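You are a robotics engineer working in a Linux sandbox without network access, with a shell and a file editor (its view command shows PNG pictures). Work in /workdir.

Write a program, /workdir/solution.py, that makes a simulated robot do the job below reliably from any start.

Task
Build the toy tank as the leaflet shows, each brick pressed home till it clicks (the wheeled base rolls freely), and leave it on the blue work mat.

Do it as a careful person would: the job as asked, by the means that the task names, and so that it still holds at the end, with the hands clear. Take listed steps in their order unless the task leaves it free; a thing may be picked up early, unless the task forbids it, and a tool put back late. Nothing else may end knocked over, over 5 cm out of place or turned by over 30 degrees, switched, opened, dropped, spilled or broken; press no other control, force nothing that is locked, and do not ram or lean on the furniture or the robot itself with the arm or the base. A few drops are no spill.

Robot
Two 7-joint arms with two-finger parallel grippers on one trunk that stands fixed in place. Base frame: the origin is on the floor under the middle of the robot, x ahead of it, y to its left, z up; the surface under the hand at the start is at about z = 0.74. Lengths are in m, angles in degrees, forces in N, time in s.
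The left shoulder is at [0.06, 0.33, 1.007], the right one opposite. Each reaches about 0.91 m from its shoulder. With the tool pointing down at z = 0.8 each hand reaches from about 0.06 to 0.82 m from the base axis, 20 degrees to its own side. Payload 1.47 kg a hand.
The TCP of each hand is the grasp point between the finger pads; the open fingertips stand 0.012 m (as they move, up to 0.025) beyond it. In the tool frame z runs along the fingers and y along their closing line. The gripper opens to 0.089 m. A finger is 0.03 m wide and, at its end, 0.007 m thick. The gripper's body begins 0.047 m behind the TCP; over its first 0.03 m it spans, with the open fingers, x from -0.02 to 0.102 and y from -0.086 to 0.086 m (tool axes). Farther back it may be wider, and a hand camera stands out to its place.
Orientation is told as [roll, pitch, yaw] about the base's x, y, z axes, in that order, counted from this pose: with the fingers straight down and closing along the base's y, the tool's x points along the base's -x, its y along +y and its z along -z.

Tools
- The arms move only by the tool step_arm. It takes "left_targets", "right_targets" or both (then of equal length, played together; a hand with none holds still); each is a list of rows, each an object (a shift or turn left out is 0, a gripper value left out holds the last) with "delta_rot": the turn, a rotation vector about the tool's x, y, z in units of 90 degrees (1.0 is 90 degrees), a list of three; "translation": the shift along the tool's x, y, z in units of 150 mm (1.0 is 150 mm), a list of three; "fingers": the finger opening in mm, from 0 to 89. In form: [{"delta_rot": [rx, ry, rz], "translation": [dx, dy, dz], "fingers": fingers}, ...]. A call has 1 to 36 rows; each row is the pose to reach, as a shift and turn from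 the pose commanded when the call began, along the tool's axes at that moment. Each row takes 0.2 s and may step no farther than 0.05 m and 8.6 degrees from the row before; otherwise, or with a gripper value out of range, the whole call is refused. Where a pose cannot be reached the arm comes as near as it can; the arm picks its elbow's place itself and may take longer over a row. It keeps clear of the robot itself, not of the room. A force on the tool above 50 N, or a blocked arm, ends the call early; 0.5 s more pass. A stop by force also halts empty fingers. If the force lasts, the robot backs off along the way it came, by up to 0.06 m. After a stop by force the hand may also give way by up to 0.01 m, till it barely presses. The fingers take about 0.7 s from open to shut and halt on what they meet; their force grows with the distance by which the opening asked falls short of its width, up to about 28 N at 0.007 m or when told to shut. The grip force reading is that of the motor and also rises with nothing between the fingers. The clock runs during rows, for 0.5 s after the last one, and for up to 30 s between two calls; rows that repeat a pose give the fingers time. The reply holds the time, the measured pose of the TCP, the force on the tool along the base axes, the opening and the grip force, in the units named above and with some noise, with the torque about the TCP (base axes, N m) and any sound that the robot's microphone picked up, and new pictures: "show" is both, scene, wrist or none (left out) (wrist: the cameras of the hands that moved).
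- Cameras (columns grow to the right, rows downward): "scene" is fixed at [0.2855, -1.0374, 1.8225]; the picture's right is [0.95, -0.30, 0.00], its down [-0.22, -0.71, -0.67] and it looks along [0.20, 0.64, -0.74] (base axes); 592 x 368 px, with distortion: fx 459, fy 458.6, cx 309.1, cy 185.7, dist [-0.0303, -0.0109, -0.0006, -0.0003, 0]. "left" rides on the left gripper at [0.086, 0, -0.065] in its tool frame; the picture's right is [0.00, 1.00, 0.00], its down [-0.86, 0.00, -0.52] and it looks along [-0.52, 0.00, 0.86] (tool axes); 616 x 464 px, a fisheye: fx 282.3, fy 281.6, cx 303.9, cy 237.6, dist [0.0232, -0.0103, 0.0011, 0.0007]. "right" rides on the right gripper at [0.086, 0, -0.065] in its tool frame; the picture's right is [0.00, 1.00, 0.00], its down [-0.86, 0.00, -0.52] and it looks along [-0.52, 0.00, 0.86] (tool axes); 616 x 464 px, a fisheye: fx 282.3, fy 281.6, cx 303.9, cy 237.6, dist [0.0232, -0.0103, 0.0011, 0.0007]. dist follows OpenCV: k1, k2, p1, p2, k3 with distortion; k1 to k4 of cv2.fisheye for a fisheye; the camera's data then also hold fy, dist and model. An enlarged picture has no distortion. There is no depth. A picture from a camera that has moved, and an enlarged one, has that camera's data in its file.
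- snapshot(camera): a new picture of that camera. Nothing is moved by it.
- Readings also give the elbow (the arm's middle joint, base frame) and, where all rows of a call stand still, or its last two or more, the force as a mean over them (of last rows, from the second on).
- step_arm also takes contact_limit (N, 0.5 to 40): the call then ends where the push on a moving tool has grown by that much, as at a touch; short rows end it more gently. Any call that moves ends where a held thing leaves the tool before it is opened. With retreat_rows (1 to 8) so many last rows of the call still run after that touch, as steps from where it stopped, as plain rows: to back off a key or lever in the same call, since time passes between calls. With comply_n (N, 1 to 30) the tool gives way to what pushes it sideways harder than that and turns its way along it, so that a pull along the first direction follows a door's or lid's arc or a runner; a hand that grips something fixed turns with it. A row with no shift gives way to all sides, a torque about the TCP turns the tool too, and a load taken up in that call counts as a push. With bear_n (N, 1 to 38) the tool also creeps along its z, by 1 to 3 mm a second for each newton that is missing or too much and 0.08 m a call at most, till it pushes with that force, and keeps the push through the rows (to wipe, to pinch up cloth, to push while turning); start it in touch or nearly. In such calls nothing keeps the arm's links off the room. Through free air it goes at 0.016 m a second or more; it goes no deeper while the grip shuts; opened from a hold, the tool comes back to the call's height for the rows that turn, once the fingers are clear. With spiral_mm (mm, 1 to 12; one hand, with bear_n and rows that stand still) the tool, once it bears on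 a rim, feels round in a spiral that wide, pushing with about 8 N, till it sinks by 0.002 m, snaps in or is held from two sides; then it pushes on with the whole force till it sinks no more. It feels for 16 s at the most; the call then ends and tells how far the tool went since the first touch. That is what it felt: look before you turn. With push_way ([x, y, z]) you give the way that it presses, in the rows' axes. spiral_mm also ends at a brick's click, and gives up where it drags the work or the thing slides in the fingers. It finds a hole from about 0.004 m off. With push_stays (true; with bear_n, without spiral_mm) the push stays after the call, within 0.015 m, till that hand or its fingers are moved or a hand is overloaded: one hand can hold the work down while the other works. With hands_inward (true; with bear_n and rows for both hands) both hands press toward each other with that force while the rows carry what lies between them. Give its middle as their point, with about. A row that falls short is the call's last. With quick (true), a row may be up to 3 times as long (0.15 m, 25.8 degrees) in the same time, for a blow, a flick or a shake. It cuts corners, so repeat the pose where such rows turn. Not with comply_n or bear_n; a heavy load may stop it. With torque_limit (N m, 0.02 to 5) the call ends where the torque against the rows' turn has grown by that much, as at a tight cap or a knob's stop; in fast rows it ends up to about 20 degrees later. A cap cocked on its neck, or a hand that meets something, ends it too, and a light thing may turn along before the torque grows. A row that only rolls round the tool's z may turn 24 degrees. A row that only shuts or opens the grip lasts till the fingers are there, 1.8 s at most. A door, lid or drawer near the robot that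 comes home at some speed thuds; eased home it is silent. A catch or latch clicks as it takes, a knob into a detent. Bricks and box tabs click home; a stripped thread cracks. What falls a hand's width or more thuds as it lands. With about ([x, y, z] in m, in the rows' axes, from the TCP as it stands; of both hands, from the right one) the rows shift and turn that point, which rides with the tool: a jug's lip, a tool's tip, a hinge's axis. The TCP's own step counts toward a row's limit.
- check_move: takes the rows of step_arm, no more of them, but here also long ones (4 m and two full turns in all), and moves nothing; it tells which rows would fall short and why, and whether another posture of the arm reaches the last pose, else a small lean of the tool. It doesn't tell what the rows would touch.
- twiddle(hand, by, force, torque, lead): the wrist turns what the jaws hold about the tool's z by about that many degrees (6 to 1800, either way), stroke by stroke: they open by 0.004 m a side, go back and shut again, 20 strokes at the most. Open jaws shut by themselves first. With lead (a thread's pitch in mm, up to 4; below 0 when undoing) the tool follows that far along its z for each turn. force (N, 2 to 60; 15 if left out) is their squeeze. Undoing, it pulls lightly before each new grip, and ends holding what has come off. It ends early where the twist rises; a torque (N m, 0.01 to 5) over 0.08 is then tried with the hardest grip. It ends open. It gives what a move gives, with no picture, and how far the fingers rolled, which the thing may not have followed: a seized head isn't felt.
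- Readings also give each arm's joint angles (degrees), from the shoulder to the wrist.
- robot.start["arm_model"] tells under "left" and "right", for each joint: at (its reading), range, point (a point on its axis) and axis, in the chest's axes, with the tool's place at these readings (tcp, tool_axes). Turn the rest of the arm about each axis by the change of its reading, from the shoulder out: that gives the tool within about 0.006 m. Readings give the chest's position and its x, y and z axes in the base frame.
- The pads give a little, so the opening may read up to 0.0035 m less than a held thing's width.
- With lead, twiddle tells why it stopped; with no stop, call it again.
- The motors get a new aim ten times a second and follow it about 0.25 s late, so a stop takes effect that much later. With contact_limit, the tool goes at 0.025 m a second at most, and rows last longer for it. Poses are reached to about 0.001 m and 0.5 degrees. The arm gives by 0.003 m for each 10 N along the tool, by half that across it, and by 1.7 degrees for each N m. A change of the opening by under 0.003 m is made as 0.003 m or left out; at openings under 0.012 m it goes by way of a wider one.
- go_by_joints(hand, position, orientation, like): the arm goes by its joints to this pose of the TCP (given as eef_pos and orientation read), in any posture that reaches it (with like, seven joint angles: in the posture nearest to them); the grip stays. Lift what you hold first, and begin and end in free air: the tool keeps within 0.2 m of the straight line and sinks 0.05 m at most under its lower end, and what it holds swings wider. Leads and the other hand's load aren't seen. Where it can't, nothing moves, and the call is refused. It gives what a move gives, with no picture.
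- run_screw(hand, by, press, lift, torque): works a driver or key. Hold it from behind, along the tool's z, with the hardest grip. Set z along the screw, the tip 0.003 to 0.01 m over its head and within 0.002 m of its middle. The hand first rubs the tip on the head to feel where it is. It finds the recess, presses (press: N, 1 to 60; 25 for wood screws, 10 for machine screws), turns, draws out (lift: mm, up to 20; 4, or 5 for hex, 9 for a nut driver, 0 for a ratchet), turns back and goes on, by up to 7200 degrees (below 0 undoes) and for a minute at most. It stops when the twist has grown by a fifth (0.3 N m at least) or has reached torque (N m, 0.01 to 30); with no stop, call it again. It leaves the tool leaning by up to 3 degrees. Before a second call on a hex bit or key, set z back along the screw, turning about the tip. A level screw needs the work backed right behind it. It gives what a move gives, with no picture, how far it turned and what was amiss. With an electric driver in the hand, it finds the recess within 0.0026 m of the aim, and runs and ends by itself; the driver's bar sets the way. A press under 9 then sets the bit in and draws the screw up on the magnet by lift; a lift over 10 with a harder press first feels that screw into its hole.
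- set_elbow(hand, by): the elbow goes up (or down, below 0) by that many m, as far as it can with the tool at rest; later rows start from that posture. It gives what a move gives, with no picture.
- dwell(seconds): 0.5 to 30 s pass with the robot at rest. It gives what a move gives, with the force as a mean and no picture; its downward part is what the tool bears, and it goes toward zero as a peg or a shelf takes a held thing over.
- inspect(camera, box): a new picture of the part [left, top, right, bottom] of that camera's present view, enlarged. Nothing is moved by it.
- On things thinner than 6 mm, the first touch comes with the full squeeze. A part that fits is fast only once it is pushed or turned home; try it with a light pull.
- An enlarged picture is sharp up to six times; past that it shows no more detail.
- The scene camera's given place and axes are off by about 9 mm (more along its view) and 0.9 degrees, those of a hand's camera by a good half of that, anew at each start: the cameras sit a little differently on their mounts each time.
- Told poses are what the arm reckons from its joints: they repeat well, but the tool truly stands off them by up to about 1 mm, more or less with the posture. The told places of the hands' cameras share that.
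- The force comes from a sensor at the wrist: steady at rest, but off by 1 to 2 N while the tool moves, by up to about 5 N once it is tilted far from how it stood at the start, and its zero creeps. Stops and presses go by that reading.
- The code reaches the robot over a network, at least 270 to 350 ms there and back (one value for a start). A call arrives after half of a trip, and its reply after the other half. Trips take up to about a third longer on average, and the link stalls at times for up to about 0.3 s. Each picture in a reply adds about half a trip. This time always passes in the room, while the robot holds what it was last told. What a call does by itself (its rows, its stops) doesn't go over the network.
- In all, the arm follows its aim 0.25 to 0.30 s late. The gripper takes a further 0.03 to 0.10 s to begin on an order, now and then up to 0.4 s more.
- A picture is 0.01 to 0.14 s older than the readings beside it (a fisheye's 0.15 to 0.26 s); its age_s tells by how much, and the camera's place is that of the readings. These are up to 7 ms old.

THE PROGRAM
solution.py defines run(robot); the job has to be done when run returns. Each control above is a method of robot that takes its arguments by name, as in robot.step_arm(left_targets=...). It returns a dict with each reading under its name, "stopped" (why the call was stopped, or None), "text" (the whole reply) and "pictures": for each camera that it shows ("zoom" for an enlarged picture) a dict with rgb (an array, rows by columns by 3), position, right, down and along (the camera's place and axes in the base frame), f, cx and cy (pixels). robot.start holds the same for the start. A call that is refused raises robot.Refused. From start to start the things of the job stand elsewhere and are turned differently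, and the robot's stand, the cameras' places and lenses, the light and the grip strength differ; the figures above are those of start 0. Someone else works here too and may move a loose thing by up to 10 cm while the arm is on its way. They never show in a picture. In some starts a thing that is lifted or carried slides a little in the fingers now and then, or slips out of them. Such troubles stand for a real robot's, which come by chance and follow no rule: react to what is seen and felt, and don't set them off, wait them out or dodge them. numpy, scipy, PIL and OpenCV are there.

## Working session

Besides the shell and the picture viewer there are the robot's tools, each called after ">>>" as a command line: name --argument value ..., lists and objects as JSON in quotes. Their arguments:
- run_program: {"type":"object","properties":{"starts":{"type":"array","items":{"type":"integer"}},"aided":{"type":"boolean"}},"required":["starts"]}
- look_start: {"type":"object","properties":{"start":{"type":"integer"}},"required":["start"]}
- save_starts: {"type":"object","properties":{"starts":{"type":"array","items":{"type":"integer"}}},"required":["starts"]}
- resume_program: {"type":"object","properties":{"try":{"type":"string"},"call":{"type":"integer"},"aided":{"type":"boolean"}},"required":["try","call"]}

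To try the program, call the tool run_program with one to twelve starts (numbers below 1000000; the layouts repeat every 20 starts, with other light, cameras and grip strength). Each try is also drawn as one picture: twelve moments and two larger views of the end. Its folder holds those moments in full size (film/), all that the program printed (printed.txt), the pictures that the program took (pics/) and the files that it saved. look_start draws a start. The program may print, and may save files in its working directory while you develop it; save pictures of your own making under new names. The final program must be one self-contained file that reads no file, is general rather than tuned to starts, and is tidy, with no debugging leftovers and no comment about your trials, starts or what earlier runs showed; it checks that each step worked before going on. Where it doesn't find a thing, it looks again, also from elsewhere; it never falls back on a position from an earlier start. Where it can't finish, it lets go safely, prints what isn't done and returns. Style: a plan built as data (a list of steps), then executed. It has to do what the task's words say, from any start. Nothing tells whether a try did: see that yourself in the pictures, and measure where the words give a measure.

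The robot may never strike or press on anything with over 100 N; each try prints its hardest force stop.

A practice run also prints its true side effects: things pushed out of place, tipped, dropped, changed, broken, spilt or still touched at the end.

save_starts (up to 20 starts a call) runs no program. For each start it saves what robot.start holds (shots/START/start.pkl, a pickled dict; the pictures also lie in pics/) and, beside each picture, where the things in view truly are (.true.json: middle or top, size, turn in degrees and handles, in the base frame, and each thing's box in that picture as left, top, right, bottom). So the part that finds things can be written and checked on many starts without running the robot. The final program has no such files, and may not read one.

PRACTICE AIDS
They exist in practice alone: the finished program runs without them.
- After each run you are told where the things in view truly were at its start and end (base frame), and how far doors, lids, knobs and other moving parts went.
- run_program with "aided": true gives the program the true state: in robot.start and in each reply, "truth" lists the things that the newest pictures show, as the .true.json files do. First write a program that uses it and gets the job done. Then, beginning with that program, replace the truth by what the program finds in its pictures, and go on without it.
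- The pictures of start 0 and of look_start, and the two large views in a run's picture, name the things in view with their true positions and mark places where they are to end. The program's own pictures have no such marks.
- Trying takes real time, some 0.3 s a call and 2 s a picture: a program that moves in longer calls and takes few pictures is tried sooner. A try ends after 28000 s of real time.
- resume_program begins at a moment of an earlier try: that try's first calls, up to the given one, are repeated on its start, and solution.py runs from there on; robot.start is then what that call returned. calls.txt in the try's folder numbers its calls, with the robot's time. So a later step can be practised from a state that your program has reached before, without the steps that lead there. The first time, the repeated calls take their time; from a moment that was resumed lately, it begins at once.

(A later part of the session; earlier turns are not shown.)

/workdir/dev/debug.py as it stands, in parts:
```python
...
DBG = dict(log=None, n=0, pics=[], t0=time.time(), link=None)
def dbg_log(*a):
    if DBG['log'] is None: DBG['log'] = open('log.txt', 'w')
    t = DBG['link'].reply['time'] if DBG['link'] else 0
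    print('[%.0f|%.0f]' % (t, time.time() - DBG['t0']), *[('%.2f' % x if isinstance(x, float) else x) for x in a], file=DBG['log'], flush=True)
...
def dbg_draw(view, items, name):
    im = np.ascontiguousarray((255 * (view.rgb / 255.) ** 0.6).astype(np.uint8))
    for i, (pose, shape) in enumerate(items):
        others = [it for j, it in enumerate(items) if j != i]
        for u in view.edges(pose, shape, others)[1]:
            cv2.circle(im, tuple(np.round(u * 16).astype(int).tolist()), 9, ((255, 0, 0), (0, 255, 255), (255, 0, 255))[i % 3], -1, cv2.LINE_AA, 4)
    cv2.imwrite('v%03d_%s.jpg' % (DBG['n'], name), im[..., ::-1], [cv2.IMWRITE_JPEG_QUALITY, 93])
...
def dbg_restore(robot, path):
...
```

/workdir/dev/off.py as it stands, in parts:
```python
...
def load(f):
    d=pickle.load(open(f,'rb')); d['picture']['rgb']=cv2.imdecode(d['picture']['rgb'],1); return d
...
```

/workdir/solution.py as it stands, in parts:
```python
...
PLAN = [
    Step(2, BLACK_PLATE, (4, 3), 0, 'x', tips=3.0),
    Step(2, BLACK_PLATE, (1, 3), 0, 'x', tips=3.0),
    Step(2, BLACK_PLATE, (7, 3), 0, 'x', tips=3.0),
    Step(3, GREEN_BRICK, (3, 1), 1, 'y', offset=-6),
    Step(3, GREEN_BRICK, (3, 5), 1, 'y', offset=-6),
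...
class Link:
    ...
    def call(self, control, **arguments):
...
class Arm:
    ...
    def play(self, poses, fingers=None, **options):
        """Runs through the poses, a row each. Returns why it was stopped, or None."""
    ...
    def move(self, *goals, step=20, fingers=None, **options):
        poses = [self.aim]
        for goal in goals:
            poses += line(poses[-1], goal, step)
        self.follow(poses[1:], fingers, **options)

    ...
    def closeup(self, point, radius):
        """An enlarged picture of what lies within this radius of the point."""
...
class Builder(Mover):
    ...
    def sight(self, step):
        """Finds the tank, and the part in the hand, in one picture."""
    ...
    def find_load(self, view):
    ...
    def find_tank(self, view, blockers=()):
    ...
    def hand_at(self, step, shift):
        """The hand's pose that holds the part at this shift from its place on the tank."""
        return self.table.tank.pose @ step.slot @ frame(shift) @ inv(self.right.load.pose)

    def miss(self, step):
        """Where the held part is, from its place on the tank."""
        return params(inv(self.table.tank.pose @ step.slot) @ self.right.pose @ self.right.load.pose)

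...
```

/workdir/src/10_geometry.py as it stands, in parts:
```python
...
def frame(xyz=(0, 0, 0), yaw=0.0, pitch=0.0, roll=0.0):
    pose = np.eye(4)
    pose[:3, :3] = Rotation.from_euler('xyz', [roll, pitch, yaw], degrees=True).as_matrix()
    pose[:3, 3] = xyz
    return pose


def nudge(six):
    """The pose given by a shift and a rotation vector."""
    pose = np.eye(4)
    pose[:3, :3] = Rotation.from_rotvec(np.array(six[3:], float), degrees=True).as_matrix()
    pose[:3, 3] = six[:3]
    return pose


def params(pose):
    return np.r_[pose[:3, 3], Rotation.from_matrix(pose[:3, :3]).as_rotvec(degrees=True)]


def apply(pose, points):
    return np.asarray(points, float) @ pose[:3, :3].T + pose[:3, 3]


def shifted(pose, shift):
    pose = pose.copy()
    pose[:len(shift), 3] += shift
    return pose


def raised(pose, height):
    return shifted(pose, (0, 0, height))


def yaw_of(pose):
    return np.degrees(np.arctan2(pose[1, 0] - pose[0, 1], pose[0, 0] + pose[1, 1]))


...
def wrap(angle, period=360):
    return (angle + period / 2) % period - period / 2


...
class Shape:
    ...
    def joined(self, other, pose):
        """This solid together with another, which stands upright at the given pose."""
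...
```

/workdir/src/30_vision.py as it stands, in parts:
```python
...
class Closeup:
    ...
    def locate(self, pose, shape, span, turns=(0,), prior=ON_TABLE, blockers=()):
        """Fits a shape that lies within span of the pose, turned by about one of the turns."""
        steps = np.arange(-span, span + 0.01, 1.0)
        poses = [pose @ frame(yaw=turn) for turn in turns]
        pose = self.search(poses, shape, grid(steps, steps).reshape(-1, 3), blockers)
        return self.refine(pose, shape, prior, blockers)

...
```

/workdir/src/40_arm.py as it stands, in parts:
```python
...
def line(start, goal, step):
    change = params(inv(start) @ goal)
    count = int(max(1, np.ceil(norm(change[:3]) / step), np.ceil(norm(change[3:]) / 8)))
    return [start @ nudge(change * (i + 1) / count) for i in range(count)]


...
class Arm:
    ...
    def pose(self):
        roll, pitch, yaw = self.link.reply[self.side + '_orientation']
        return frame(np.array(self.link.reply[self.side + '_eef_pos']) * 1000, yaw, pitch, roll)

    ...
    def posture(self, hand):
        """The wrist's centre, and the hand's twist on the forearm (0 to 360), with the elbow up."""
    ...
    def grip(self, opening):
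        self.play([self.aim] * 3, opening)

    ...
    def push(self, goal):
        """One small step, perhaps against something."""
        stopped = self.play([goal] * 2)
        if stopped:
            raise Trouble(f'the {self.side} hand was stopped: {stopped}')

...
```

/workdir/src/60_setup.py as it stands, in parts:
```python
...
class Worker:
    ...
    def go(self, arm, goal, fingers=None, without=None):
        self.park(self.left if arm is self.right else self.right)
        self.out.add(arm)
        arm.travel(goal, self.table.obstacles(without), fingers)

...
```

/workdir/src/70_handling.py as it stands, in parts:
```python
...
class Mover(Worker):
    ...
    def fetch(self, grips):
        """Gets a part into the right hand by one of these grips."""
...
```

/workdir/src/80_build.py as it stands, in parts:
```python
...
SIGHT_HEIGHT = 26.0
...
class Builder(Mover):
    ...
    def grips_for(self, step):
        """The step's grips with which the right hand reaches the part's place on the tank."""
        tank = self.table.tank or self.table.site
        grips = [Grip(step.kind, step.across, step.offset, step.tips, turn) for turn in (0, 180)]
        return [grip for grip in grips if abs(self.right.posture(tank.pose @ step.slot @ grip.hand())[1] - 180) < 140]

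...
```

```bash
cd /workdir && cat dev/debug.py dev/t_first.py dev/build.py dev/ed.py dev/off.py dev/plan_sim.py; ls runs | tail -20; ls runs/021_start11 | head -30; df -h . | tail -1
```

```text
import pickle, time
np.set_printoptions(precision=2, suppress=True, linewidth=200)
DBG = dict(log=None, n=0, pics=[], t0=time.time(), link=None)
def dbg_log(*a):
    if DBG['log'] is None: DBG['log'] = open('log.txt', 'w')
    t = DBG['link'].reply['time'] if DBG['link'] else 0
    print('[%.0f|%.0f]' % (t, time.time() - DBG['t0']), *[('%.2f' % x if isinstance(x, float) else x) for x in a], file=DBG['log'], flush=True)
def dbg_reply(arm, reply):
    DBG['link'] = arm.link
    extra = [l for l in reply['text'].split('\n') if l and not l.startswith(('left_', 'right_', 'chest', 'time', 'right joints allow', 'left joints allow'))]
    extra = [l for l in extra if 'grown by' not in l and not l.startswith('stops so far')]
    if extra: dbg_log('  reply', arm.side, ' | '.join(extra)[:300])
def dbg_picture(arm, what, picture, hand, a, b):
    DBG['n'] += 1
    p = dict(picture); p['rgb'] = cv2.imencode('.png', p['rgb'])[1]
    pickle.dump(dict(side=arm.side, what=what, picture=p, hand=hand, mount=arm.mount, opening=arm.opening, a=a, b=b, t=arm.link.reply['time'], joints=arm.link.reply[arm.side + '_joint angles']), open('p%03d.pkl' % DBG['n'], 'wb'))
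def dbg_guess(kind, pose, merit, score, share, shown, light):
    dbg_log('    guess', DBG['n'], kind.name, pose[:3, 3], 'merit %.0f score %.2f share %.2f shown %.0f' % (merit, score, share, shown))
def dbg_found(view, thing):
    dbg_log('  found', DBG['n'], thing and (thing.kind.name, thing.pose[:3, 3], round(yaw_of(thing.pose), 1)))
def dbg_draw(view, items, name):
    im = np.ascontiguousarray((255 * (view.rgb / 255.) ** 0.6).astype(np.uint8))
    for i, (pose, shape) in enumerate(items):
        others = [it for j, it in enumerate(items) if j != i]
        for u in view.edges(pose, shape, others)[1]:
            cv2.circle(im, tuple(np.round(u * 16).astype(int).tolist()), 9, ((255, 0, 0), (0, 255, 255), (255, 0, 255))[i % 3], -1, cv2.LINE_AA, 4)
    cv2.imwrite('v%03d_%s.jpg' % (DBG['n'], name), im[..., ::-1], [cv2.IMWRITE_JPEG_QUALITY, 93])
def dbg_overview(o, table):
    im = np.clip(o.colours, 0, 255).astype(np.uint8); im[~o.seen] //= 3
    for m, c in ((o.top, (0, 255, 0)), (o.mat, (0, 255, 255))):
        cv2.drawContours(im, cv2.findContours(m.astype(np.uint8), cv2.RETR_LIST, cv2.CHAIN_APPROX_NONE)[0], -1, c, 1)
    for P, c in [(table.leaflet, (255, 0, 255)), (table.strange, (255, 0, 0))] + [(apply(t.pose, t.kind.footprint), (255, 255, 0)) for t in table.things()]:
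        for u in o.cells(P): cv2.circle(im, tuple(u.round().astype(int).tolist()), 1, c, -1)
    cv2.imwrite('o%03d.jpg' % DBG['n'], im[::-1, ::-1, ::-1])
def dbg_checkpoint(w, n, name=None):
    T = w.table; pack = lambda t: t and (t.kind.name, t.pose)
    pickle.dump(dict(table={**T.__dict__, 'loose': [pack(t) for t in T.loose], 'tank': pack(T.tank), 'site': pack(T.site)}, n=n, calls=DBG['calls'],
                     arms={a.side: {k: v for k, v in a.__dict__.items() if k not in ('link', 'load')} | dict(load=pack(a.load), out=a in w.out) for a in (w.left, w.right)}),
                open('ck%s.pkl' % (name or '%02d' % n), 'wb'))
    dbg_log('CHECKPOINT', name or n, 'call', DBG['calls'])
def dbg_restore(robot, path):
    st = pickle.load(open(path, 'rb')); K = {k.name: k for k in KINDS}; un = lambda p: p and Thing(K[p[0]], p[1])
    w = Builder.__new__(Builder); w.link = Link(robot); w.out = set(); DBG['link'] = w.link; DBG['calls'] = st['calls']
    for side, d in st['arms'].items():
        a = Arm.__new__(Arm); a.__dict__.update(d); a.link = w.link; a.load = un(d['load']); setattr(w, side, a)
        if d['out']: w.out.add(a)
    T = w.table = Table(); T.__dict__.update(st['table']); T.loose = [un(p) for p in T.loose]; T.tank = un(T.tank); T.site = un(T.site)
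    if T.site: T.site.shape = finished_shape()
    for step in PLAN[:max(st['n'], 0)]: T.tank.shape = T.tank.shape.joined(step.kind.shape, step.slot)
    w.done = PLAN[:max(st['n'], 0)]
    if 'left_eef_pos' not in w.link.reply: w.link.call('dwell', seconds=0.5)
    return w, st['n']
def run(robot):
    w = Builder(robot)
    try:
        w.get_bearings(); w.take_stock()
        pickle.dump(dict(loose=[(t.kind.name,t.pose) for t in w.table.loose]), open('things.pkl','wb'))
        dbg_checkpoint(w, -1)
        w.set_base()
        for i, step in enumerate(PLAN):
            dbg_checkpoint(w, i); w.add(step)
    except Trouble as t:
        print('TROUBLE', t); dbg_log('TROUBLE', t)
    print(time.time()-DBG['t0'])
"""build.py [final] [extra.py]: joins src/*.py into solution.py; 'final' strips the debug lines."""
import sys, glob, re
final = 'final' in sys.argv[1:]
text = ''.join(open(f).read() for f in sorted(glob.glob('/workdir/src/*.py')))
if final:
    text = re.sub(r'[^\n]*# DBG<.*?# DBG>\n', '', text, flags=re.S)
    text = re.sub(r'[^\n]*# DBG\n', '', text)
else:
    text += open('/workdir/dev/debug.py').read()
    for f in sys.argv[1:]: text += '\n' + open(f).read()
compile(text, 'solution.py', 'exec')
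open('/workdir/solution.py', 'w').write(text)
def sub(p,a,b,cnt=1):
    p='/workdir/src/'+p; s=open(p).read(); assert a in s,(p,a); open(p,'w').write(s.replace(a,b) if cnt==0 else s.replace(a,b,cnt))
def between(p,a,b,new):
    p='/workdir/src/'+p; s=open(p).read(); i=s.index(a); j=s.index(b,i) if b else len(s); open(p,'w').write(s[:i]+new+s[j:])
"""offline helpers: exec(open('dev/off.py').read())"""
import glob,pickle,sys,os,re
exec(''.join(open(f).read() for f in sorted(glob.glob('/workdir/src/*.py'))))
exec(open('/workdir/dev/debug.py').read())
def dbg_log(*a):
    if DBG.get('say'): print(*[('%.2f' % x if isinstance(x, float) else x) for x in a])
def load(f):
    d=pickle.load(open(f,'rb')); d['picture']['rgb']=cv2.imdecode(d['picture']['rgb'],1); return d
def view_of(d):
    if d['what']=='wide': return Overview(d['picture'],d['hand']@d['mount'],d['a'])
    return (Closeup if d['what']=='zoom' else WideView)(d['picture'],d['hand'],d['hand']@d['mount'],finger_shape(d['opening']))
def pics(run): return sorted(glob.glob(f'{run}/p[0-9]*.pkl'))
KIND={k.name:k for k in KINDS}
exec(open('/workdir/dev/off.py').read())
sys.path.insert(0,'/workdir/dev'); from cmp import truth
NAME={'dark grey wheeled base':(BASE,0),'black two-by-six building plate':(BLACK_PLATE,90),'green two-by-six brick':(GREEN_BRICK,0),'yellow round brick':(YELLOW_PEG,0),'green two-by-four sloped brick':(GREEN_SLOPE,0),'beige two-by-four building plate':(BEIGE_PLATE,90),'grey round brick':(GREY_PEG,0),'light green two-by-four sloped brick':(LIME_SLOPE,0),'light green two-by-four brick':(LIME_BRICK,90),'brown round brick':(BROWN_DRUM,0),'dark grey one-by-eight brick':(BARREL,0)}
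import json,time
class FakeRobot:
    class Refused(Exception): pass
    def __init__(s,n): s.start=pickle.load(open(f'/workdir/shots/{n}/start.pkl','rb'))
    def snapshot(s,camera): return {'pictures':{camera:None}}
class Fake(Builder):
    log=[]
    def pick(self,arm,thing,grasp):
        self.table.loose.remove(thing); arm.load=Thing(thing.kind,inv(grasp.grip.hand())); arm.aim=raised(grasp.hand,30)
        if grasp.grip.pitch or grasp.merit<3: self.log.append(f'{thing.kind.name}/{arm.side[0]} p{grasp.grip.pitch} s{grasp.grip.skew} m{grasp.merit:.1f}')
    def put_down(self,arm,pose):
        l=arm.load; arm.load=None; self.n[arm.side]+=1; return Thing(l.kind,pose,l.shape)
for s in map(int,sys.argv[1:] or range(20)):
    t0=time.time(); w=Fake(FakeRobot(s)); T=w.table; w.log=[]; w.n={'left':0,'right':0}
    for a in (w.left,w.right): a.link.reply[a.side+'_width']=0.032
    m=json.load(open(glob.glob(f'/workdir/shots/{s}/pics/*scene*.true.json')[0]))['things'][0]['top']
    T.mat=frame(np.array(m)*1000); T.mat_half=np.array([120,135.]); T.low=T.mat[:2,3]+(-240,-700); T.high=T.mat[:2,3]+(400,700)
    face = grid(np.arange(0, 271, 15), np.linspace(-0.53, 0.53, 30) * 420).reshape(-1, 3)
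    T.leaflet=apply(shifted(T.mat,(215,0)), np.c_[face[:, 0] * 0.5, face[:, 1], face[:, 0]])
    for n,p,yaw in truth(s):
        k,o=NAME[n]; T.loose.append(Thing(k,frame((*p[:2],T.ground(p)),yaw+o)))
    try:
        w.set_base()
        for st in PLAN:
            if any(t.kind is st.kind for t in T.loose):
                w.fetch(w.grips_for(st)); w.right.load=None
            T.tank.shape=T.tank.shape.joined(st.kind.shape,st.slot)
    except Trouble as e: w.log.append('TROUBLE '+str(e))
    print(s,(T.site.xy-T.mat[:2,3]).round(),round(w.right.distance(T.site.xy)),w.n,w.log,'%.1fs'%(time.time()-t0))
016_start4
016_start6
016_start9
017_start0
018_start2
019_start0
019_start1
019_start10
019_start3
019_start4
019_start5
019_start6
019_start7
019_start8
019_start9
020_start0
020_start7
020_start9
021_start11
021_start2
calls.txt
ck-1.pkl
ck00.pkl
ckh00.pkl
film
film.png
log.txt
o003.jpg
o012.jpg
o029.jpg
o033.jpg
o039.jpg
o045.jpg
o050.jpg
o053.jpg
o054.jpg
o056.jpg
o057.jpg
o058.jpg
p001.pkl
p002.pkl
p003.pkl
p004.pkl
p005.pkl
p006.pkl
p007.pkl
p008.pkl
p009.pkl
p010.pkl
p011.pkl
/dev/vda        252G  2.6G   79G   4% /
```

```bash
cd /workdir && grep -n "STEP" -A70 runs/021_start11/log.txt | cut -c1-220; sed -n 118,145p runs/021_start11/calls.txt | cut -c1-200
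```

```text
200:[186|194] STEP 0 black 2x6 plate
201-[186|194] fetch black 2x6 plate [ 368.35 -116.45] 180 47.60 7.80
202-[190|198]   close look black 2x6 plate [-0.39 -1.55  0.09  0.13 -0.04  0.07] 0.80
203-[190|198]       colour [0.345, 0.334, 0.0]
204-[195|200]   reply right stopped in row 8 (right hand): the force on the tool changed by as much as was asked; the commanded pose now lies on the row's line, as far along as the tool got
205-[195|200]   table touch True 1.65 [0.2 0.4 0.2]
206-[198|204]   gripped 31.50 31.60 27.80 [ 0.14 -0.33 -0.03  0.   -0.1   0.07]
207-[203|210] CHECKPOINT h00 call 121
208-[203|212]   load [-0.74 -0.05 -0.02] [-0.03  0.73  0.11] 0.77
209-[203|212]   tank [-0.35 -0.65 -0.12 -0.   -0.   -0.14] 0.88
210-[209|218]     settle [-0.12 -0.72 -0.2 ] -0.05
211-[210|219]     settle [ 0.78 -0.22 -0.2 ] -0.05
212-[211|221]     settle [ 0.08  0.88 -0.2 ] -0.05
213-[212|222]     settle [-0.72  0.18 -0.2 ] -0.05
214-[214|223]     feel [-0.69 -0.97  5.45  0.33 -0.17  0.05] [0. 0. 0.]
215-[215|225]     feel [-0.62 -1.1   4.45  0.33 -0.17  0.05] [0.  0.1 0.1]
216-[216|226]     feel [-0.37 -0.91  3.25  0.43 -0.17  0.05] [2.1 0.9 2. ]
217-[217|228]     feel [-0.28 -0.94  3.25  0.43 -0.17  0.05] [2.5 0.9 1.9]
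218-[219|229]     feel [-0.47 -0.98  3.04  0.23 -0.17  0.05] [-0.2  0.   5.6]
219-[220|232]     feel [-0.47 -0.98  3.04  0.23 -0.17  0.05] [-0.6 -0.1  5.9]
220-[221|233]     feel [-0.47 -0.98  3.04  0.23 -0.17  0.05] [-0.7 -0.1  6.1]
221-[222|234]     feel [-0.95 -0.88  2.64  0.13 -0.17  0.05] [-2.9 -1.   7.7]
222-[224|235]     feel [-0.63 -0.86  2.54  0.23  0.03  0.05] [-3.4 -1.1  8.2]
223-[225|237]     feel [-0.63 -0.86  2.54  0.23  0.03  0.05] [-3.1 -1.   7.9]
224-[226|239]     feel [-0.63 -0.86  2.54  0.23  0.03  0.05] [-4.3 -1.3  6.6]
225-[228|241]     feel [-0.63 -0.86  2.54  0.23  0.03  0.05] [-4.5 -1.4  6.8]
226-[229|243]     feel [-0.63 -0.86  2.54  0.23  0.03  0.05] [-4.4 -1.2  6.9]
227-[230|245]     feel [-0.96 -0.74  2.54  0.23 -0.07  0.05] [-6.1 -2.1  7.7]
228-[232|248]   load [-1.19  0.09 -0.05] [-0.01  0.45 -0.01] 0.72
229-[232|248]   tank [ 2.89 -1.95 -0.03  0.    0.   -0.19] 0.34
230-[232|248] TROUBLE the tank is not where it was
118 196.6 s step_arm
119 198.4 s step_arm
120 200.1 s step_arm
121 202.6 s step_arm
122 202.9 s inspect
123 204.7 s step_arm
124 207.1 s step_arm
125 208.6 s step_arm
126 209.9 s step_arm
127 211.2 s step_arm
128 212.4 s step_arm
129 213.7 s step_arm
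130 214.9 s step_arm
131 216.2 s step_arm
132 217.4 s step_arm
133 218.7 s step_arm
134 219.9 s step_arm
135 221.2 s step_arm
136 222.5 s step_arm
137 223.8 s step_arm
138 225.0 s step_arm
139 226.2 s step_arm
140 227.5 s step_arm
141 228.8 s step_arm
142 230.1 s step_arm
143 231.5 s step_arm
144 231.9 s inspect
```

View /workdir/runs/021_start11/v061_sight.jpg

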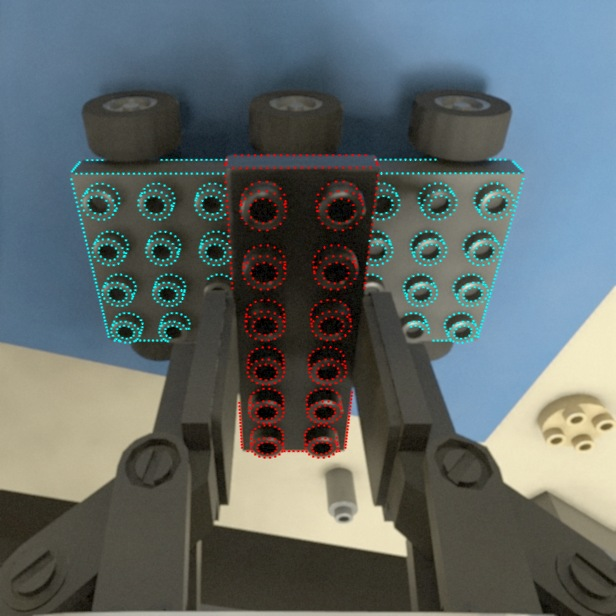

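```bash
cd /workdir && cat > dev/build.py <<'EOF'
"""build.py [final] [ck.pkl] [extra.py]: joins src/*.py into solution.py; 'final' strips the debug lines."""
import sys, glob, re, base64
final = 'final' in sys.argv[1:]
text = ''.join(open(f).read() for f in sorted(glob.glob('/workdir/src/*.py')))
if final:
    text = re.sub(r'[^\n]*# DBG<.*?# DBG>\n', '', text, flags=re.S)
    text = re.sub(r'[^\n]*# DBG\n', '', text)
else:
    text += open('/workdir/dev/debug.py').read()
    for f in sys.argv[1:]:
        if f.endswith('.pkl'): text += '\nimport base64\nCK = base64.b64decode(%r)\n' % base64.b64encode(open(f, 'rb').read())
        else: text += '\n' + open(f).read()
compile(text, 'solution.py', 'exec')
open('/workdir/solution.py', 'w').write(text)
EOF
python - <<'EOF'
s=open('/workdir/dev/debug.py').read()
s=s.replace("def dbg_restore(robot, path):\n    st = pickle.load(open(path, 'rb'));","def dbg_restore(robot):\n    st = pickle.loads(CK);")
open('/workdir/dev/debug.py','w').write(s)
EOF
cat > dev/t_spiral.py <<'EOF'
def run(robot):
    w, n = dbg_restore(robot); arm = w.right; step = PLAN[n]
    w.sight(step)
    arm.move(w.hand_at(step, (0, 1.5, 5.5)))
    dbg_log('hover', w.miss(step), arm.force)
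    r = arm.play([arm.aim] * 5, bear_n=32, spiral_mm=2)
    dbg_log('spiral', r, w.miss(step), arm.force, arm.clicks)
    print(arm.link.reply['text'])
    arm.link.call('dwell', seconds=1)
    dbg_log('after', w.miss(step), arm.force, arm.clicks)
    view = arm.closeup((w.table.tank.pose @ step.slot)[:3, 3], 80)
    w.find_load(view); w.find_tank(view, [(arm.pose @ arm.load.pose, arm.load.shape)])
    dbg_log('seen', w.miss(step))
    dbg_draw(view, [(arm.pose @ arm.load.pose, arm.load.shape), (w.table.tank.pose, w.table.tank.shape)], 'sight')
EOF
python dev/build.py runs/021_start11/ckh00.pkl dev/t_spiral.py
```

```text
(no output)
```

>>> resume_program --try "021_start11" --call 121

```text
start 11: the program ran to its end; ended at 225 s after 5 calls; force stops 0; side effects: show tank is still touched; show tank is still touched; picture: runs/022_start11/film.png
truly, at the start (base frame, m): blue work mat top [0.5, -0.2, 0.742], turned -90.0 degrees; dark grey wheeled base middle [0.564, -0.53, 0.758], turned -167.0 degrees; black two-by-six building plate middle [0.545, 0.016, 0.745], turned 56.0 degrees; black two-by-six building plate middle [0.368, -0.116, 0.747], turned 6.0 degrees; black two-by-six building plate middle [0.534, -0.409, 0.745], turned 137.0 degrees; green two-by-six brick middle [0.6, 0.202, 0.752], turned 79.0 degrees; green two-by-six brick middle [0.509, 0.191, 0.752], turned -149.0 degrees; yellow round brick middle [0.449, -0.052, 0.752], turned -163.0 degrees; yellow round brick middle [0.306, -0.648, 0.752], turned 117.0 degrees; green two-by-four sloped brick middle [0.449, 0.072, 0.752], turned 108.0 degrees; beige two-by-four building plate middle [0.37, -0.588, 0.745], turned 42.0 degrees; grey round brick middle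 [0.33, -0.275, 0.752], turned 164.0 degrees; light green two-by-four sloped brick middle [0.526, -0.672, 0.752], turned 45.0 degrees; light green two-by-four brick middle [0.454, 0.32, 0.752], turned 143.0 degrees; brown round brick middle [0.443, -0.675, 0.752], turned -173.0 degrees; dark grey one-by-eight brick middle [0.321, -0.446, 0.752], turned 68.0 degrees
truly, at the end (base frame, m): blue work mat top [0.5, -0.2, 0.742], turned -90.0 degrees; dark grey wheeled base middle [0.476, -0.2, 0.76], turned -73.0 degrees; black two-by-six building plate middle [0.545, 0.016, 0.745], turned 56.0 degrees; black two-by-six building plate middle [0.476, -0.2, 0.781], turned 17.0 degrees; black two-by-six building plate middle [0.534, -0.409, 0.745], turned 137.0 degrees; green two-by-six brick middle [0.6, 0.202, 0.752], turned 79.0 degrees; green two-by-six brick middle [0.509, 0.191, 0.752], turned -149.0 degrees; yellow round brick middle [0.449, -0.052, 0.752], turned -163.0 degrees; yellow round brick middle [0.306, -0.648, 0.752], turned 117.0 degrees; green two-by-four sloped brick middle [0.449, 0.072, 0.752], turned 108.0 degrees; beige two-by-four building plate middle [0.37, -0.588, 0.745], turned 42.0 degrees; grey round brick middle [0.33, -0.275, 0.752], turned 164.0 degrees; light green two-by-four sloped brick middle [0.526, -0.672, 0.752], turned 45.0 degrees; light green two-by-four brick middle [0.454, 0.32, 0.752], turned 143.0 degrees; brown round brick middle [0.443, -0.675, 0.752], turned -173.0 degrees; dark grey one-by-eight brick middle [0.321, -0.446, 0.752], turned 68.0 degrees
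time: 222.4
left_eef_pos: [0.32, 0.3142, 1.0001]
left_orientation: [-0.1, 0.3, 176.4]
left_contact_force: [-0.2, -0.2, 0.1]
left_mean force: [-0.06, -0.13, 0.02]
left_ft_torque: [0.03, -0.01, 0.0]
left_width: 0.0888
left_grip_force: 0.0
left_joint angles: [-22.2, -47.6, 19.2, 147.8, 14.4, 78.2, -15.5]
left_elbow: [-0.1029, 0.245, 1.241]
right_eef_pos: [0.4747, -0.1995, 0.8031]
right_orientation: [0.1, -0.9, -163.1]
right_contact_force: [4.3, 1.3, 5.4]
right_mean force: [-1.81, -0.36, 9.09]
right_ft_torque: [0.09, -0.16, -0.13]
right_width: 0.0315
right_grip_force: 28.1
right_joint angles: [74.0, 18.1, -56.1, 134.1, 24.1, 39.0, -17.0]
right_elbow: [0.1351, -0.2281, 1.2761]
right joints allow a turn about the tool's z of: [220.0, -170.0]
the right tool went since the first touch: [-0.004, -0.0005, -0.0024]
chest position: [0.0, 0.0001, 1.0069]
chest axes: [[1.0, 0.0, 0.0001], [0.0, 1.0, -0.0001], [-0.0001, 0.0001, 1.0]]
```

```bash
cd /workdir && cat runs/022_start11/log.txt | cut -c1-250; cat runs/022_start11/calls.txt | tail -6; ls runs/022_start11
```

```text
[203|123]   load [-0.74 -0.06 -0.01] [-0.03  0.76  0.1 ] 0.79
[203|123]   tank [-0.42 -0.49 -0.17 -0.   -0.   -0.14] 0.88
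[205|125] hover [-0.48  1.02  5.6   0.36 -0.17  0.04] [-0.1  0.4 -0.1]
[222|149]   reply right the right tool went since the first touch: [-0.004, -0.0005, -0.0024]
[222|149] spiral None [-1.61 -2.76  1.1  -0.14 -0.07  0.04] [4.3 1.3 5.4] 0
[224|151] after [-1.4  -2.89  1.1  -0.04  0.03  0.24] [4.8 1.6 6.6] 0
[224|153]   load [ 0.03  0.02 -0.  ] [-0.02 -0.42 -0.01] 0.80
[224|153]   tank [-1.3  -2.53 -0.1  -0.   -0.    0.02] 0.86
[224|153] seen [-0.07 -0.39  1.19 -0.46  0.05  0.21]
121 202.6 s step_arm
122 202.9 s inspect
123 204.9 s step_arm
124 222.4 s step_arm
125 224.2 s dwell
126 224.6 s inspect
calls.txt
film
film.png
log.txt
p001.pkl
p002.pkl
pics
printed.txt
solution.py
v001_sight.jpg
v002_sight.jpg
```

```bash
cd /workdir && cat > dev/t_vern.py <<'EOF'
def run(robot):
    w, n = dbg_restore(robot); arm = w.right; step = PLAN[n]
    point = arm.load.pose[:3, 3]
    rs = np.random.RandomState(1)
    for k in range(14):
        goal = w.hand_at(step, (*rs.uniform(-30, 30, 2), 20))
        arm.move(goal)
        for i in range(5):
            miss = apply(goal, point) - apply(arm.pose, point)
            turn = wrap(yaw_of(goal) - yaw_of(arm.pose))
            dbg_log(k, i, miss @ w.table.tank.pose[:3, :3], turn, np.array(arm.link.reply['right_joint angles']), params(inv(arm.aim) @ arm.pose))
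            if np.abs(miss[:2]).max() < 0.23 and abs(turn) < 0.12: break
            base = arm.pose if k % 2 == 0 or i == 0 else arm.aim
            wrist = frame(arm.posture(base)[0])
            lean = np.degrees(np.r_[miss[1], -miss[0]] / (wrist[2, 3] - apply(base, point)[2]))
            arm.push(wrist @ nudge((0, 0, 0, *lean, 0)) @ inv(wrist) @ base @ frame(yaw=turn))
EOF
python dev/build.py runs/021_start11/ckh00.pkl dev/t_vern.py
```

```text
(no output)
```

>>> resume_program --try "021_start11" --call 121

```text
start 11: the program ran to its end; ended at 309 s after 80 calls; force stops 0; side effects: show tank is still touched; picture: runs/023_start11/film.png
truly, at the start (base frame, m): blue work mat top [0.5, -0.2, 0.742], turned -90.0 degrees; dark grey wheeled base middle [0.564, -0.53, 0.758], turned -167.0 degrees; black two-by-six building plate middle [0.545, 0.016, 0.745], turned 56.0 degrees; black two-by-six building plate middle [0.368, -0.116, 0.747], turned 6.0 degrees; black two-by-six building plate middle [0.534, -0.409, 0.745], turned 137.0 degrees; green two-by-six brick middle [0.6, 0.202, 0.752], turned 79.0 degrees; green two-by-six brick middle [0.509, 0.191, 0.752], turned -149.0 degrees; yellow round brick middle [0.449, -0.052, 0.752], turned -163.0 degrees; yellow round brick middle [0.306, -0.648, 0.752], turned 117.0 degrees; green two-by-four sloped brick middle [0.449, 0.072, 0.752], turned 108.0 degrees; beige two-by-four building plate middle [0.37, -0.588, 0.745], turned 42.0 degrees; grey round brick middle [0.33, -0.275, 0.752], turned 164.0 degrees; light green two-by-four sloped brick middle [0.526, -0.672, 0.752], turned 45.0 degrees; light green two-by-four brick middle [0.454, 0.32, 0.752], turned 143.0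 degrees; brown round brick middle [0.443, -0.675, 0.752], turned -173.0 degrees; dark grey one-by-eight brick middle [0.321, -0.446, 0.752], turned 68.0 degrees
truly, at the end (base frame, m): blue work mat top [0.5, -0.2, 0.742], turned -90.0 degrees; dark grey wheeled base middle [0.479, -0.2, 0.76], turned -73.0 degrees; black two-by-six building plate middle [0.545, 0.016, 0.745], turned 56.0 degrees; black two-by-six building plate middle [0.446, -0.184, 0.8], turned 17.0 degrees; black two-by-six building plate middle [0.534, -0.409, 0.745], turned 137.0 degrees; green two-by-six brick middle [0.6, 0.202, 0.752], turned 79.0 degrees; green two-by-six brick middle [0.509, 0.191, 0.752], turned -149.0 degrees; yellow round brick middle [0.449, -0.052, 0.752], turned -163.0 degrees; yellow round brick middle [0.306, -0.648, 0.752], turned 117.0 degrees; green two-by-four sloped brick middle [0.449, 0.072, 0.752], turned 108.0 degrees; beige two-by-four building plate middle [0.37, -0.588, 0.745], turned 42.0 degrees; grey round brick middle [0.33, -0.275, 0.752], turned 164.0 degrees; light green two-by-four sloped brick middle [0.526, -0.672, 0.752], turned 45.0 degrees; light green two-by-four brick middle [0.454, 0.32, 0.752], turned 143.0 degrees; brown round brick middle [0.443, -0.675, 0.752], turned -173.0 degrees; dark grey one-by-eight brick middle [0.321, -0.446, 0.752], turned 68.0 degrees
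```

```bash
cd /workdir && cat runs/023_start11/log.txt | cut -c1-250
```

```text
[204|3] 0 0 [0.34 0.54 0.05] -0.30 [ 76.9  18.8 -59.6 130.8  24.4  42.  -17.3] [ 0.59 -0.34 -0.05 -0.    0.1   0.3 ]
[205|4] 0 1 [ 0.34  0.54 -0.05] -0.30 [ 76.9  18.7 -59.6 130.8  24.4  42.  -17.3] [ 0.49 -0.31 -0.05 -0.07 -0.11  0.3 ]
[207|5] 0 2 [ 0.34  0.54 -0.05] -0.30 [ 76.9  18.7 -59.6 130.8  24.4  42.  -17.3] [ 0.49 -0.31 -0.15 -0.07 -0.11  0.3 ]
[208|6] 0 3 [ 0.34  0.54 -0.05] -0.30 [ 76.9  18.7 -59.6 130.8  24.4  42.  -17.3] [ 0.49 -0.31 -0.15 -0.07 -0.11  0.3 ]
[209|7] 0 4 [ 0.34  0.54 -0.05] -0.30 [ 76.9  18.7 -59.6 130.8  24.4  42.  -17.3] [ 0.49 -0.31 -0.15 -0.07 -0.11  0.3 ]
[212|9] 1 0 [ 0.41 -0.14 -0.25] -0.30 [ 85.2  13.  -63.6 136.3  18.5  39.3  -9.7] [-0.09 -0.41  0.25 -0.    0.1   0.3 ]
[213|10] 1 1 [ 0.44 -0.04 -0.25] -0.30 [ 85.2  13.  -63.7 136.3  18.5  39.3  -9.7] [-0.03 -0.4   0.05 -0.09  0.03  0.3 ]
[214|11] 1 2 [ 0.44 -0.04 -0.15] 0.20 [ 85.3  13.1 -63.7 136.3  18.6  39.3  -9.3] [-0.06 -0.79 -0.03 -0.18  0.04  0.1 ]
[216|12] 1 3 [-0.09  0.08 -0.15] -0.10 [ 85.5  13.  -63.9 136.4  18.2  39.1  -9.2] [ 0.02 -0.81 -0.01  0.03  0.05  0.2 ]
[217|13] 2 0 [ 0.32 -0.   -0.45] 0.00 [ 88.3   9.2 -67.5 139.4  13.5  37.7  -6.8] [ 0.05 -0.47  0.45  0.3   0.1  -0.  ]
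[218|14] 2 1 [ 0.32 -0.   -0.45] 0.00 [ 88.3   9.2 -67.5 139.4  13.5  37.7  -6.8] [-0.   -0.29  0.01 -0.07  0.   -0.  ]
[220|15] 2 2 [ 0.32 -0.05 -0.45] 0.00 [ 88.3   9.2 -67.5 139.4  13.5  37.7  -6.8] [-0.   -0.29  0.01 -0.07  0.1  -0.  ]
[221|16] 2 3 [ 0.32 -0.   -0.45] 0.00 [ 88.3   9.2 -67.5 139.4  13.5  37.7  -6.8] [-0.05 -0.29  0.02 -0.07 -0.09 -0.  ]
[222|17] 2 4 [ 0.32 -0.   -0.45] 0.00 [ 88.3   9.2 -67.5 139.4  13.5  37.7  -6.8] [-0.   -0.29  0.01 -0.07  0.   -0.  ]
[225|19] 3 0 [ 0.7   0.17 -0.15] 0.00 [ 83.5  13.4 -63.3 136.   18.7  39.3 -11. ] [ 0.26 -0.84  0.15  0.3   0.2  -0.  ]
[226|20] 3 1 [ 0.7   0.21 -0.15] 0.00 [ 83.5  13.4 -63.3 135.9  18.7  39.3 -11. ] [ 0.15 -0.63 -0.03 -0.15 -0.13 -0.  ]
[228|21] 3 2 [ 0.35 -0.04 -0.26] 0.00 [ 84.   13.4 -63.7 136.1  18.1  39.  -10.3] [ 0.18 -1.1   0.02  0.11  0.02 -0.  ]
[229|22] 3 3 [ 0.38  0.05 -0.26] 0.00 [ 84.   13.4 -63.7 136.1  18.1  39.  -10.4] [ 0.24 -1.45  0.04  0.03  0.03 -0.  ]
[230|23] 3 4 [-0.65 -0.57 -0.16] 0.00 [ 83.8  13.5 -63.6 136.   18.2  39.  -10.5] [-0.34 -0.76 -0.09 -0.05  0.02 -0.01]
[233|25] 4 0 [ 1.    0.64 -0.25] 0.00 [ 79.1  15.9 -60.9 133.5  21.3  40.4 -14.5] [ 0.69 -1.15  0.25  0.3   0.1  -0.  ]
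[234|26] 4 1 [ 0.71  0.57 -0.36] 0.00 [ 79.6  15.9 -61.2 133.7  20.8  40.1 -13.9] [ 0.61 -0.8  -0.07  0.19  0.07 -0.  ]
[235|27] 4 2 [ 0.78  0.45 -0.36] 0.00 [ 79.6  15.9 -61.2 133.7  20.8  40.1 -13.9] [ 0.39 -0.71 -0.15 -0.15 -0.12 -0.  ]
[237|28] 4 3 [ 0.78  0.45 -0.36] 0.00 [ 79.6  15.9 -61.2 133.7  20.8  40.1 -13.9] [ 0.4  -0.7  -0.12 -0.16 -0.09 -0.  ]
[238|29] 4 4 [ 0.75  0.35 -0.36] 0.00 [ 79.6  15.9 -61.2 133.7  20.8  40.1 -13.9] [ 0.31 -0.67 -0.12 -0.16 -0.09 -0.  ]
[241|31] 5 0 [0.69 0.34 0.25] 0.00 [ 76.6  17.8 -59.  131.4  23.1  41.4 -16.1] [ 0.39 -0.74 -0.25  0.1   0.1  -0.  ]
[242|32] 5 1 [0.91 0.33 0.05] 0.00 [ 77.9  18.5 -60.4 131.4  24.4  41.7 -16.9] [ 0.34 -0.84  0.11 -0.14  0.03 -0.  ]
[243|33] 5 2 [-0.2  -0.23  0.24] 0.00 [ 78.3  18.6 -60.6 131.5  23.9  41.3 -16.5] [ 0.17 -0.79 -0.18  0.16  0.16 -0.  ]
[244|34] 5 3 [-0.08 -0.12  0.24] -0.10 [ 78.3  18.6 -60.6 131.5  23.9  41.3 -16.5] [ 0.03 -0.73 -0.11  0.21  0.11  0.1 ]
[246|35] 6 0 [1.29 0.6  0.15] -0.10 [ 76.6  20.7 -58.  128.7  25.9  42.8 -16.3] [ 0.7  -1.34 -0.15  0.1   0.2   0.1 ]
[247|36] 6 1 [0.89 0.71 0.14] -0.10 [ 77.1  20.7 -58.3 128.9  25.4  42.5 -15.8] [ 0.7  -1.   -0.15  0.23 -0.02  0.1 ]
[248|37] 6 2 [1.08 0.65 0.04] -0.10 [ 77.1  20.7 -58.3 128.9  25.5  42.5 -15.8] [ 0.58 -0.99 -0.08 -0.19 -0.15  0.1 ]
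[250|38] 6 3 [0.87 0.65 0.14] -0.10 [ 77.7  20.7 -58.6 129.1  25.   42.1 -15.3] [ 0.68 -1.01 -0.26  0.27  0.07  0.1 ]
[251|39] 6 4 [0.65 0.45 0.13] -0.09 [ 78.2  20.7 -58.9 129.3  24.6  41.7 -14.8] [ 0.49 -0.76 -0.16  0.22  0.07  0.09]
[254|41] 7 0 [1.06 1.21 0.05] 0.00 [ 80.3  18.  -59.7 131.5  23.7  41.5 -13.4] [ 1.26 -1.11 -0.05  0.1   0.1  -0.  ]
[255|42] 7 1 [ 0.98  0.91 -0.86] 0.00 [ 81.   17.9 -60.2 131.7  23.   41.2 -12.7] [ 0.93 -1.11  0.59  0.28  0.05 -0.  ]
[256|43] 7 2 [ 0.41 -0.54 -0.76] 0.00 [ 80.6  18.2 -59.9 131.4  23.2  41.3 -12.9] [ 0.25 -1.42  0.25  0.07 -0.24 -0.  ]
[257|44] 7 3 [-1.18  0.06 -0.76] 0.00 [ 80.6  18.  -60.1 131.6  23.1  41.3 -13. ] [ 0.36 -0.19  0.4  -0.01 -0.13 -0.01]
[259|45] 7 4 [ 0.28 -0.29 -0.86] 0.00 [ 80.6  18.2 -59.9 131.4  23.1  41.3 -12.9] [ 0.07 -0.59  0.46  0.24 -0.14 -0.01]
[262|48] 8 0 [ 0.59  0.23 -0.25] -0.10 [ 78.8  16.4 -61.  133.1  22.   40.7 -15.4] [ 0.32 -0.64  0.25  0.1   0.2   0.1 ]
[263|50] 8 1 [ 0.69  0.2  -0.15] -0.10 [ 78.8  16.4 -61.  133.1  22.   40.7 -15.4] [ 0.18 -0.63 -0.16 -0.12 -0.05  0.1 ]
[264|51] 8 2 [ 0.69  0.2  -0.15] -0.10 [ 78.8  16.4 -61.  133.1  22.   40.7 -15.4] [ 0.18 -0.62 -0.05 -0.14 -0.04  0.1 ]
[265|52] 8 3 [ 0.69  0.2  -0.15] -0.10 [ 78.8  16.4 -61.  133.1  22.   40.7 -15.4] [ 0.18 -0.62 -0.05 -0.14 -0.04  0.1 ]
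[266|54] 8 4 [ 0.69  0.2  -0.15] -0.10 [ 78.8  16.4 -61.  133.1  22.   40.7 -15.4] [ 0.18 -0.62 -0.05 -0.14 -0.04  0.1 ]
[270|56] 9 0 [0.99 0.61 0.05] -0.10 [ 87.6  11.7 -66.9 137.9  17.1  38.5  -9.6] [ 0.66 -1.04 -0.05  0.1   0.1   0.1 ]
[271|58] 9 1 [0.87 0.54 0.05] -0.10 [ 87.6  11.7 -66.8 137.9  17.1  38.5  -9.6] [ 0.48 -0.77 -0.15 -0.21 -0.13  0.1 ]
[272|59] 9 2 [-0.32  0.11  0.14] -0.10 [ 88.   11.7 -67.1 138.1  16.6  38.2  -9.1] [ 0.63 -0.61 -0.39  0.11 -0.04  0.2 ]
[273|60] 9 3 [-0.29  0.2   0.14] -0.10 [ 88.   11.7 -67.1 138.1  16.6  38.2  -9.1] [ 0.83 -0.35 -0.43  0.18 -0.06  0.3 ]
[275|61] 9 4 [ 0.02 -0.83  0.04] -0.10 [ 87.7  12.  -66.8 137.8  16.9  38.3  -9.3] [-0.03 -0.4  -0.39  0.24 -0.1   0.4 ]
[278|64] 10 0 [0.53 0.34 0.15] -0.20 [ 71.   21.7 -57.1 127.4  26.5  43.5 -21.2] [ 0.38 -0.62 -0.15  0.2   0.1   0.2 ]
[279|65] 10 1 [0.62 0.31 0.15] -0.20 [ 71.   21.7 -57.1 127.4  26.5  43.5 -21.2] [ 0.27 -0.57 -0.1  -0.11 -0.07  0.2 ]
[280|66] 10 2 [0.62 0.31 0.15] -0.20 [ 71.   21.7 -57.1 127.4  26.5  43.5 -21.2] [ 0.28 -0.56 -0.09 -0.13 -0.06  0.2 ]
[282|67] 10 3 [0.62 0.31 0.15] -0.20 [ 71.   21.7 -57.1 127.4  26.5  43.5 -21.2] [ 0.28 -0.56 -0.09 -0.13 -0.06  0.2 ]
[283|68] 10 4 [0.62 0.31 0.15] -0.20 [ 71.   21.7 -57.1 127.4  26.5  43.5 -21.2] [ 0.28 -0.56 -0.09 -0.13 -0.06  0.2 ]
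[286|70] 11 0 [ 0.73  0.57 -0.25] -0.20 [ 77.5  18.  -59.1 131.3  23.2  41.6 -15.4] [ 0.61 -0.82  0.25  0.2   0.1   0.2 ]
[287|71] 11 1 [ 0.6   0.5  -0.25] -0.20 [ 77.5  18.  -59.1 131.3  23.2  41.6 -15.4] [ 0.44 -0.53 -0.15 -0.15 -0.12  0.2 ]
[288|72] 11 2 [ 0.33  0.36 -0.56] -0.20 [ 78.   18.  -59.5 131.5  22.7  41.2 -14.8] [ 0.8  -1.03  0.02  0.22 -0.12  0.4 ]
[290|73] 11 3 [-0.67 -0.38 -0.66] 0.30 [ 78.   17.7 -59.5 131.8  22.9  40.6 -14.7] [ 0.62 -0.23  0.01 -0.04  0.3   0.09]
[291|74] 11 4 [ 0.33  0.15 -0.46] 0.30 [ 78.2  17.6 -59.6 131.9  22.8  40.6 -14.5] [ 0.8  -0.63 -0.08  0.1   0.38 -0.21]
[294|77] 12 0 [ 1.08  0.68 -0.16] 0.00 [ 71.8  20.7 -58.2 128.7  26.1  42.7 -21.4] [ 0.87 -1.13  0.15  0.1   0.4  -0.  ]
[295|78] 12 1 [ 0.89  0.82 -0.06] 0.00 [ 72.4  20.6 -58.5 129.   25.6  42.2 -20.9] [ 0.8  -1.03 -0.3   0.27 -0.04 -0.  ]
[297|79] 12 2 [ 0.62  0.63 -0.16] 0.01 [ 72.9  20.6 -58.8 129.2  25.2  41.8 -20.4] [ 0.64 -0.78 -0.13  0.31  0.03 -0.01]
[298|80] 12 3 [ 0.81  0.57 -0.06] 0.01 [ 72.9  20.6 -58.8 129.2  25.2  41.8 -20.4] [ 0.51 -0.76 -0.27 -0.13 -0.13 -0.01]
[299|81] 12 4 [ 0.65  0.57 -0.07] 0.01 [ 73.4  20.6 -59.1 129.5  24.8  41.4 -19.9] [ 0.61 -0.77 -0.16  0.23  0.08 -0.01]
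[302|84] 13 0 [ 0.83  0.61 -0.05] -0.10 [ 92.    9.  -70.7 140.1  13.9  37.5  -6.7] [ 0.71 -0.88  0.05  0.1   0.2   0.1 ]
[304|85] 13 1 [0.48 0.67 0.04] -0.10 [ 92.7   9.  -71.1 140.3  13.2  37.1  -5.9] [ 0.71 -0.59 -0.25  0.23  0.07  0.1 ]
[305|87] 13 2 [0.67 0.61 0.04] -0.10 [ 92.7   9.  -71.1 140.3  13.2  37.1  -5.9] [ 1.25 -1.21 -0.42  0.13 -0.07  0.2 ]
[306|88] 13 3 [-0.25 -0.68 -1.16] -0.10 [ 92.5   9.  -71.1 140.   13.2  37.4  -6.1] [ 0.51 -0.88  0.61 -0.01 -0.2   0.3 ]
[308|89] 13 4 [-0.25 -0.68 -1.16] -0.10 [ 92.5   9.  -71.1 140.   13.2  37.4  -6.1] [-0.1  -0.66  0.79  0.04 -0.05  0.39]
```

```bash
cd /workdir && cat > dev/t_bear.py <<'EOF'
def settle(arm, goal, point, axis):
    for i in range(8):
        miss = apply(goal, point) - apply(arm.pose, point)
        turn = wrap(yaw_of(goal) - yaw_of(arm.pose))
        dbg_log('  settle', miss @ axis, turn)
        if (np.abs(miss @ axis) < (0.25, 0.4, 1)).all() and abs(turn) < 0.2: break
        arm.push(shifted(arm.aim, 0.7 * miss) @ frame(yaw=0.7 * turn))
def run(robot):
    w, n = dbg_restore(robot); arm = w.right
    for n, opts in ((0, dict(comply_n=3)), (1, dict()), (2, dict(comply_n=1))):
        step = PLAN[n]
        if n:
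            w.fetch(w.grips_for(step)); w.go(arm, w.hand_at(step, (0, 0, SIGHT_HEIGHT)))
        w.sight(step)
        goal = w.hand_at(step, (0, 0, 6))
        arm.move(goal); settle(arm, goal, arm.load.pose[:3, 3], w.table.tank.pose[:3, :3])
        R = w.table.tank.pose[:3, :3]; zero = arm.force
        for f in (4, 10, 20, 32):
            r = arm.play([arm.aim] * 5, bear_n=f, **opts)
            dbg_log('bear', f, r, w.miss(step), (arm.force - zero) @ R, arm.clicks, arm.link.reply['right_ft_torque'])
        arm.link.call('dwell', seconds=1)
        dbg_log('after', w.miss(step), (arm.force - zero) @ R, arm.clicks)
        width = arm.opening
        arm.load = None
        arm.aim = arm.pose
        arm.grip(width + 9)
        dbg_log('open', arm.pose[:3, 3] - arm.aim[:3, 3], arm.force)
        arm.play(line(arm.aim, raised(arm.aim, 36), 20)); arm.play([arm.aim]*2)
        dbg_log('up', arm.pose[:3, 3] - arm.aim[:3, 3], arm.force)
        arm.aim = arm.pose
        table = w.table
        view = arm.closeup((table.tank.pose @ step.slot)[:3, 3], 80)
        w.find_tank(view, [(table.tank.pose @ step.slot, step.kind.shape)])
        pose, share = view.locate(table.tank.pose @ step.slot, step.kind.shape, 2, prior=(0.05, 0.05, 3, 1, 1, 0.1), blockers=[(table.tank.pose, table.tank.shape)])
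        dbg_log('  check', params(inv(table.tank.pose @ step.slot) @ pose), share)
        table.tank.shape = table.tank.shape.joined(step.kind.shape, step.slot)
        dbg_draw(view, [(table.tank.pose, table.tank.shape)], 'check')
EOF
python dev/build.py runs/021_start11/ckh00.pkl dev/t_bear.py
```

```text
(no output)
```

>>> resume_program --try "021_start11" --call 121

```text
start 11: the program crashed; ended at 270 s after 43 calls; force stops 0; side effects: none; picture: runs/024_start11/film.png
truly, at the start (base frame, m): blue work mat top [0.5, -0.2, 0.742], turned -90.0 degrees; dark grey wheeled base middle [0.564, -0.53, 0.758], turned -167.0 degrees; black two-by-six building plate middle [0.545, 0.016, 0.745], turned 56.0 degrees; black two-by-six building plate middle [0.368, -0.116, 0.747], turned 6.0 degrees; black two-by-six building plate middle [0.534, -0.409, 0.745], turned 137.0 degrees; green two-by-six brick middle [0.6, 0.202, 0.752], turned 79.0 degrees; green two-by-six brick middle [0.509, 0.191, 0.752], turned -149.0 degrees; yellow round brick middle [0.449, -0.052, 0.752], turned -163.0 degrees; yellow round brick middle [0.306, -0.648, 0.752], turned 117.0 degrees; green two-by-four sloped brick middle [0.449, 0.072, 0.752], turned 108.0 degrees; beige two-by-four building plate middle [0.37, -0.588, 0.745], turned 42.0 degrees; grey round brick middle [0.33, -0.275, 0.752], turned 164.0 degrees; light green two-by-four sloped brick middle [0.526, -0.672, 0.752], turned 45.0 degrees; light green two-by-four brick middle [0.454, 0.32, 0.752], turned 143.0 degrees; brown round brick middle [0.443, -0.675, 0.752], turned -173.0 degrees; dark grey one-by-eight brick middle [0.321, -0.446, 0.752], turned 68.0 degrees
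truly, at the end (base frame, m): blue work mat top [0.5, -0.2, 0.742], turned -90.0 degrees; dark grey wheeled base middle [0.479, -0.2, 0.76], turned -74.0 degrees; black two-by-six building plate middle [0.545, 0.016, 0.745], turned 56.0 degrees; black two-by-six building plate middle [0.479, -0.2, 0.781], turned 16.0 degrees; black two-by-six building plate middle [0.466, -0.154, 0.78], turned -163.0 degrees; green two-by-six brick middle [0.6, 0.202, 0.752], turned 79.0 degrees; green two-by-six brick middle [0.509, 0.191, 0.752], turned -149.0 degrees; yellow round brick middle [0.449, -0.052, 0.752], turned -163.0 degrees; yellow round brick middle [0.306, -0.648, 0.752], turned 117.0 degrees; green two-by-four sloped brick middle [0.449, 0.072, 0.752], turned 108.0 degrees; beige two-by-four building plate middle [0.37, -0.588, 0.745], turned 42.0 degrees; grey round brick middle [0.33, -0.275, 0.752], turned 164.0 degrees; light green two-by-four sloped brick middle [0.526, -0.672, 0.752], turned 45.0 degrees; light green two-by-four brick middle [0.454, 0.32, 0.752], turned 143.0 degrees; brown round brick middle [0.443, -0.675, 0.752], turned -173.0 degrees; dark grey one-by-eight brick middle [0.321, -0.446, 0.752], turned 68.0 degrees
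Traceback (most recent call last):
  File "solution.py", line 1730, in run
    w.find_tank(view, [(table.tank.pose @ step.slot, step.kind.shape)])
    ~~~~~~~~~~~^^^^^^^^^^^^^^^^^^^^^^^^^^^^^^^^^^^^^^^^^^^^^^^^^^^^^^^^
  File "solution.py", line 1548, in find_tank
    raise Trouble('the tank is not where it was', tank.xy)
<run_path>.Trouble: the tank is not where it was
```

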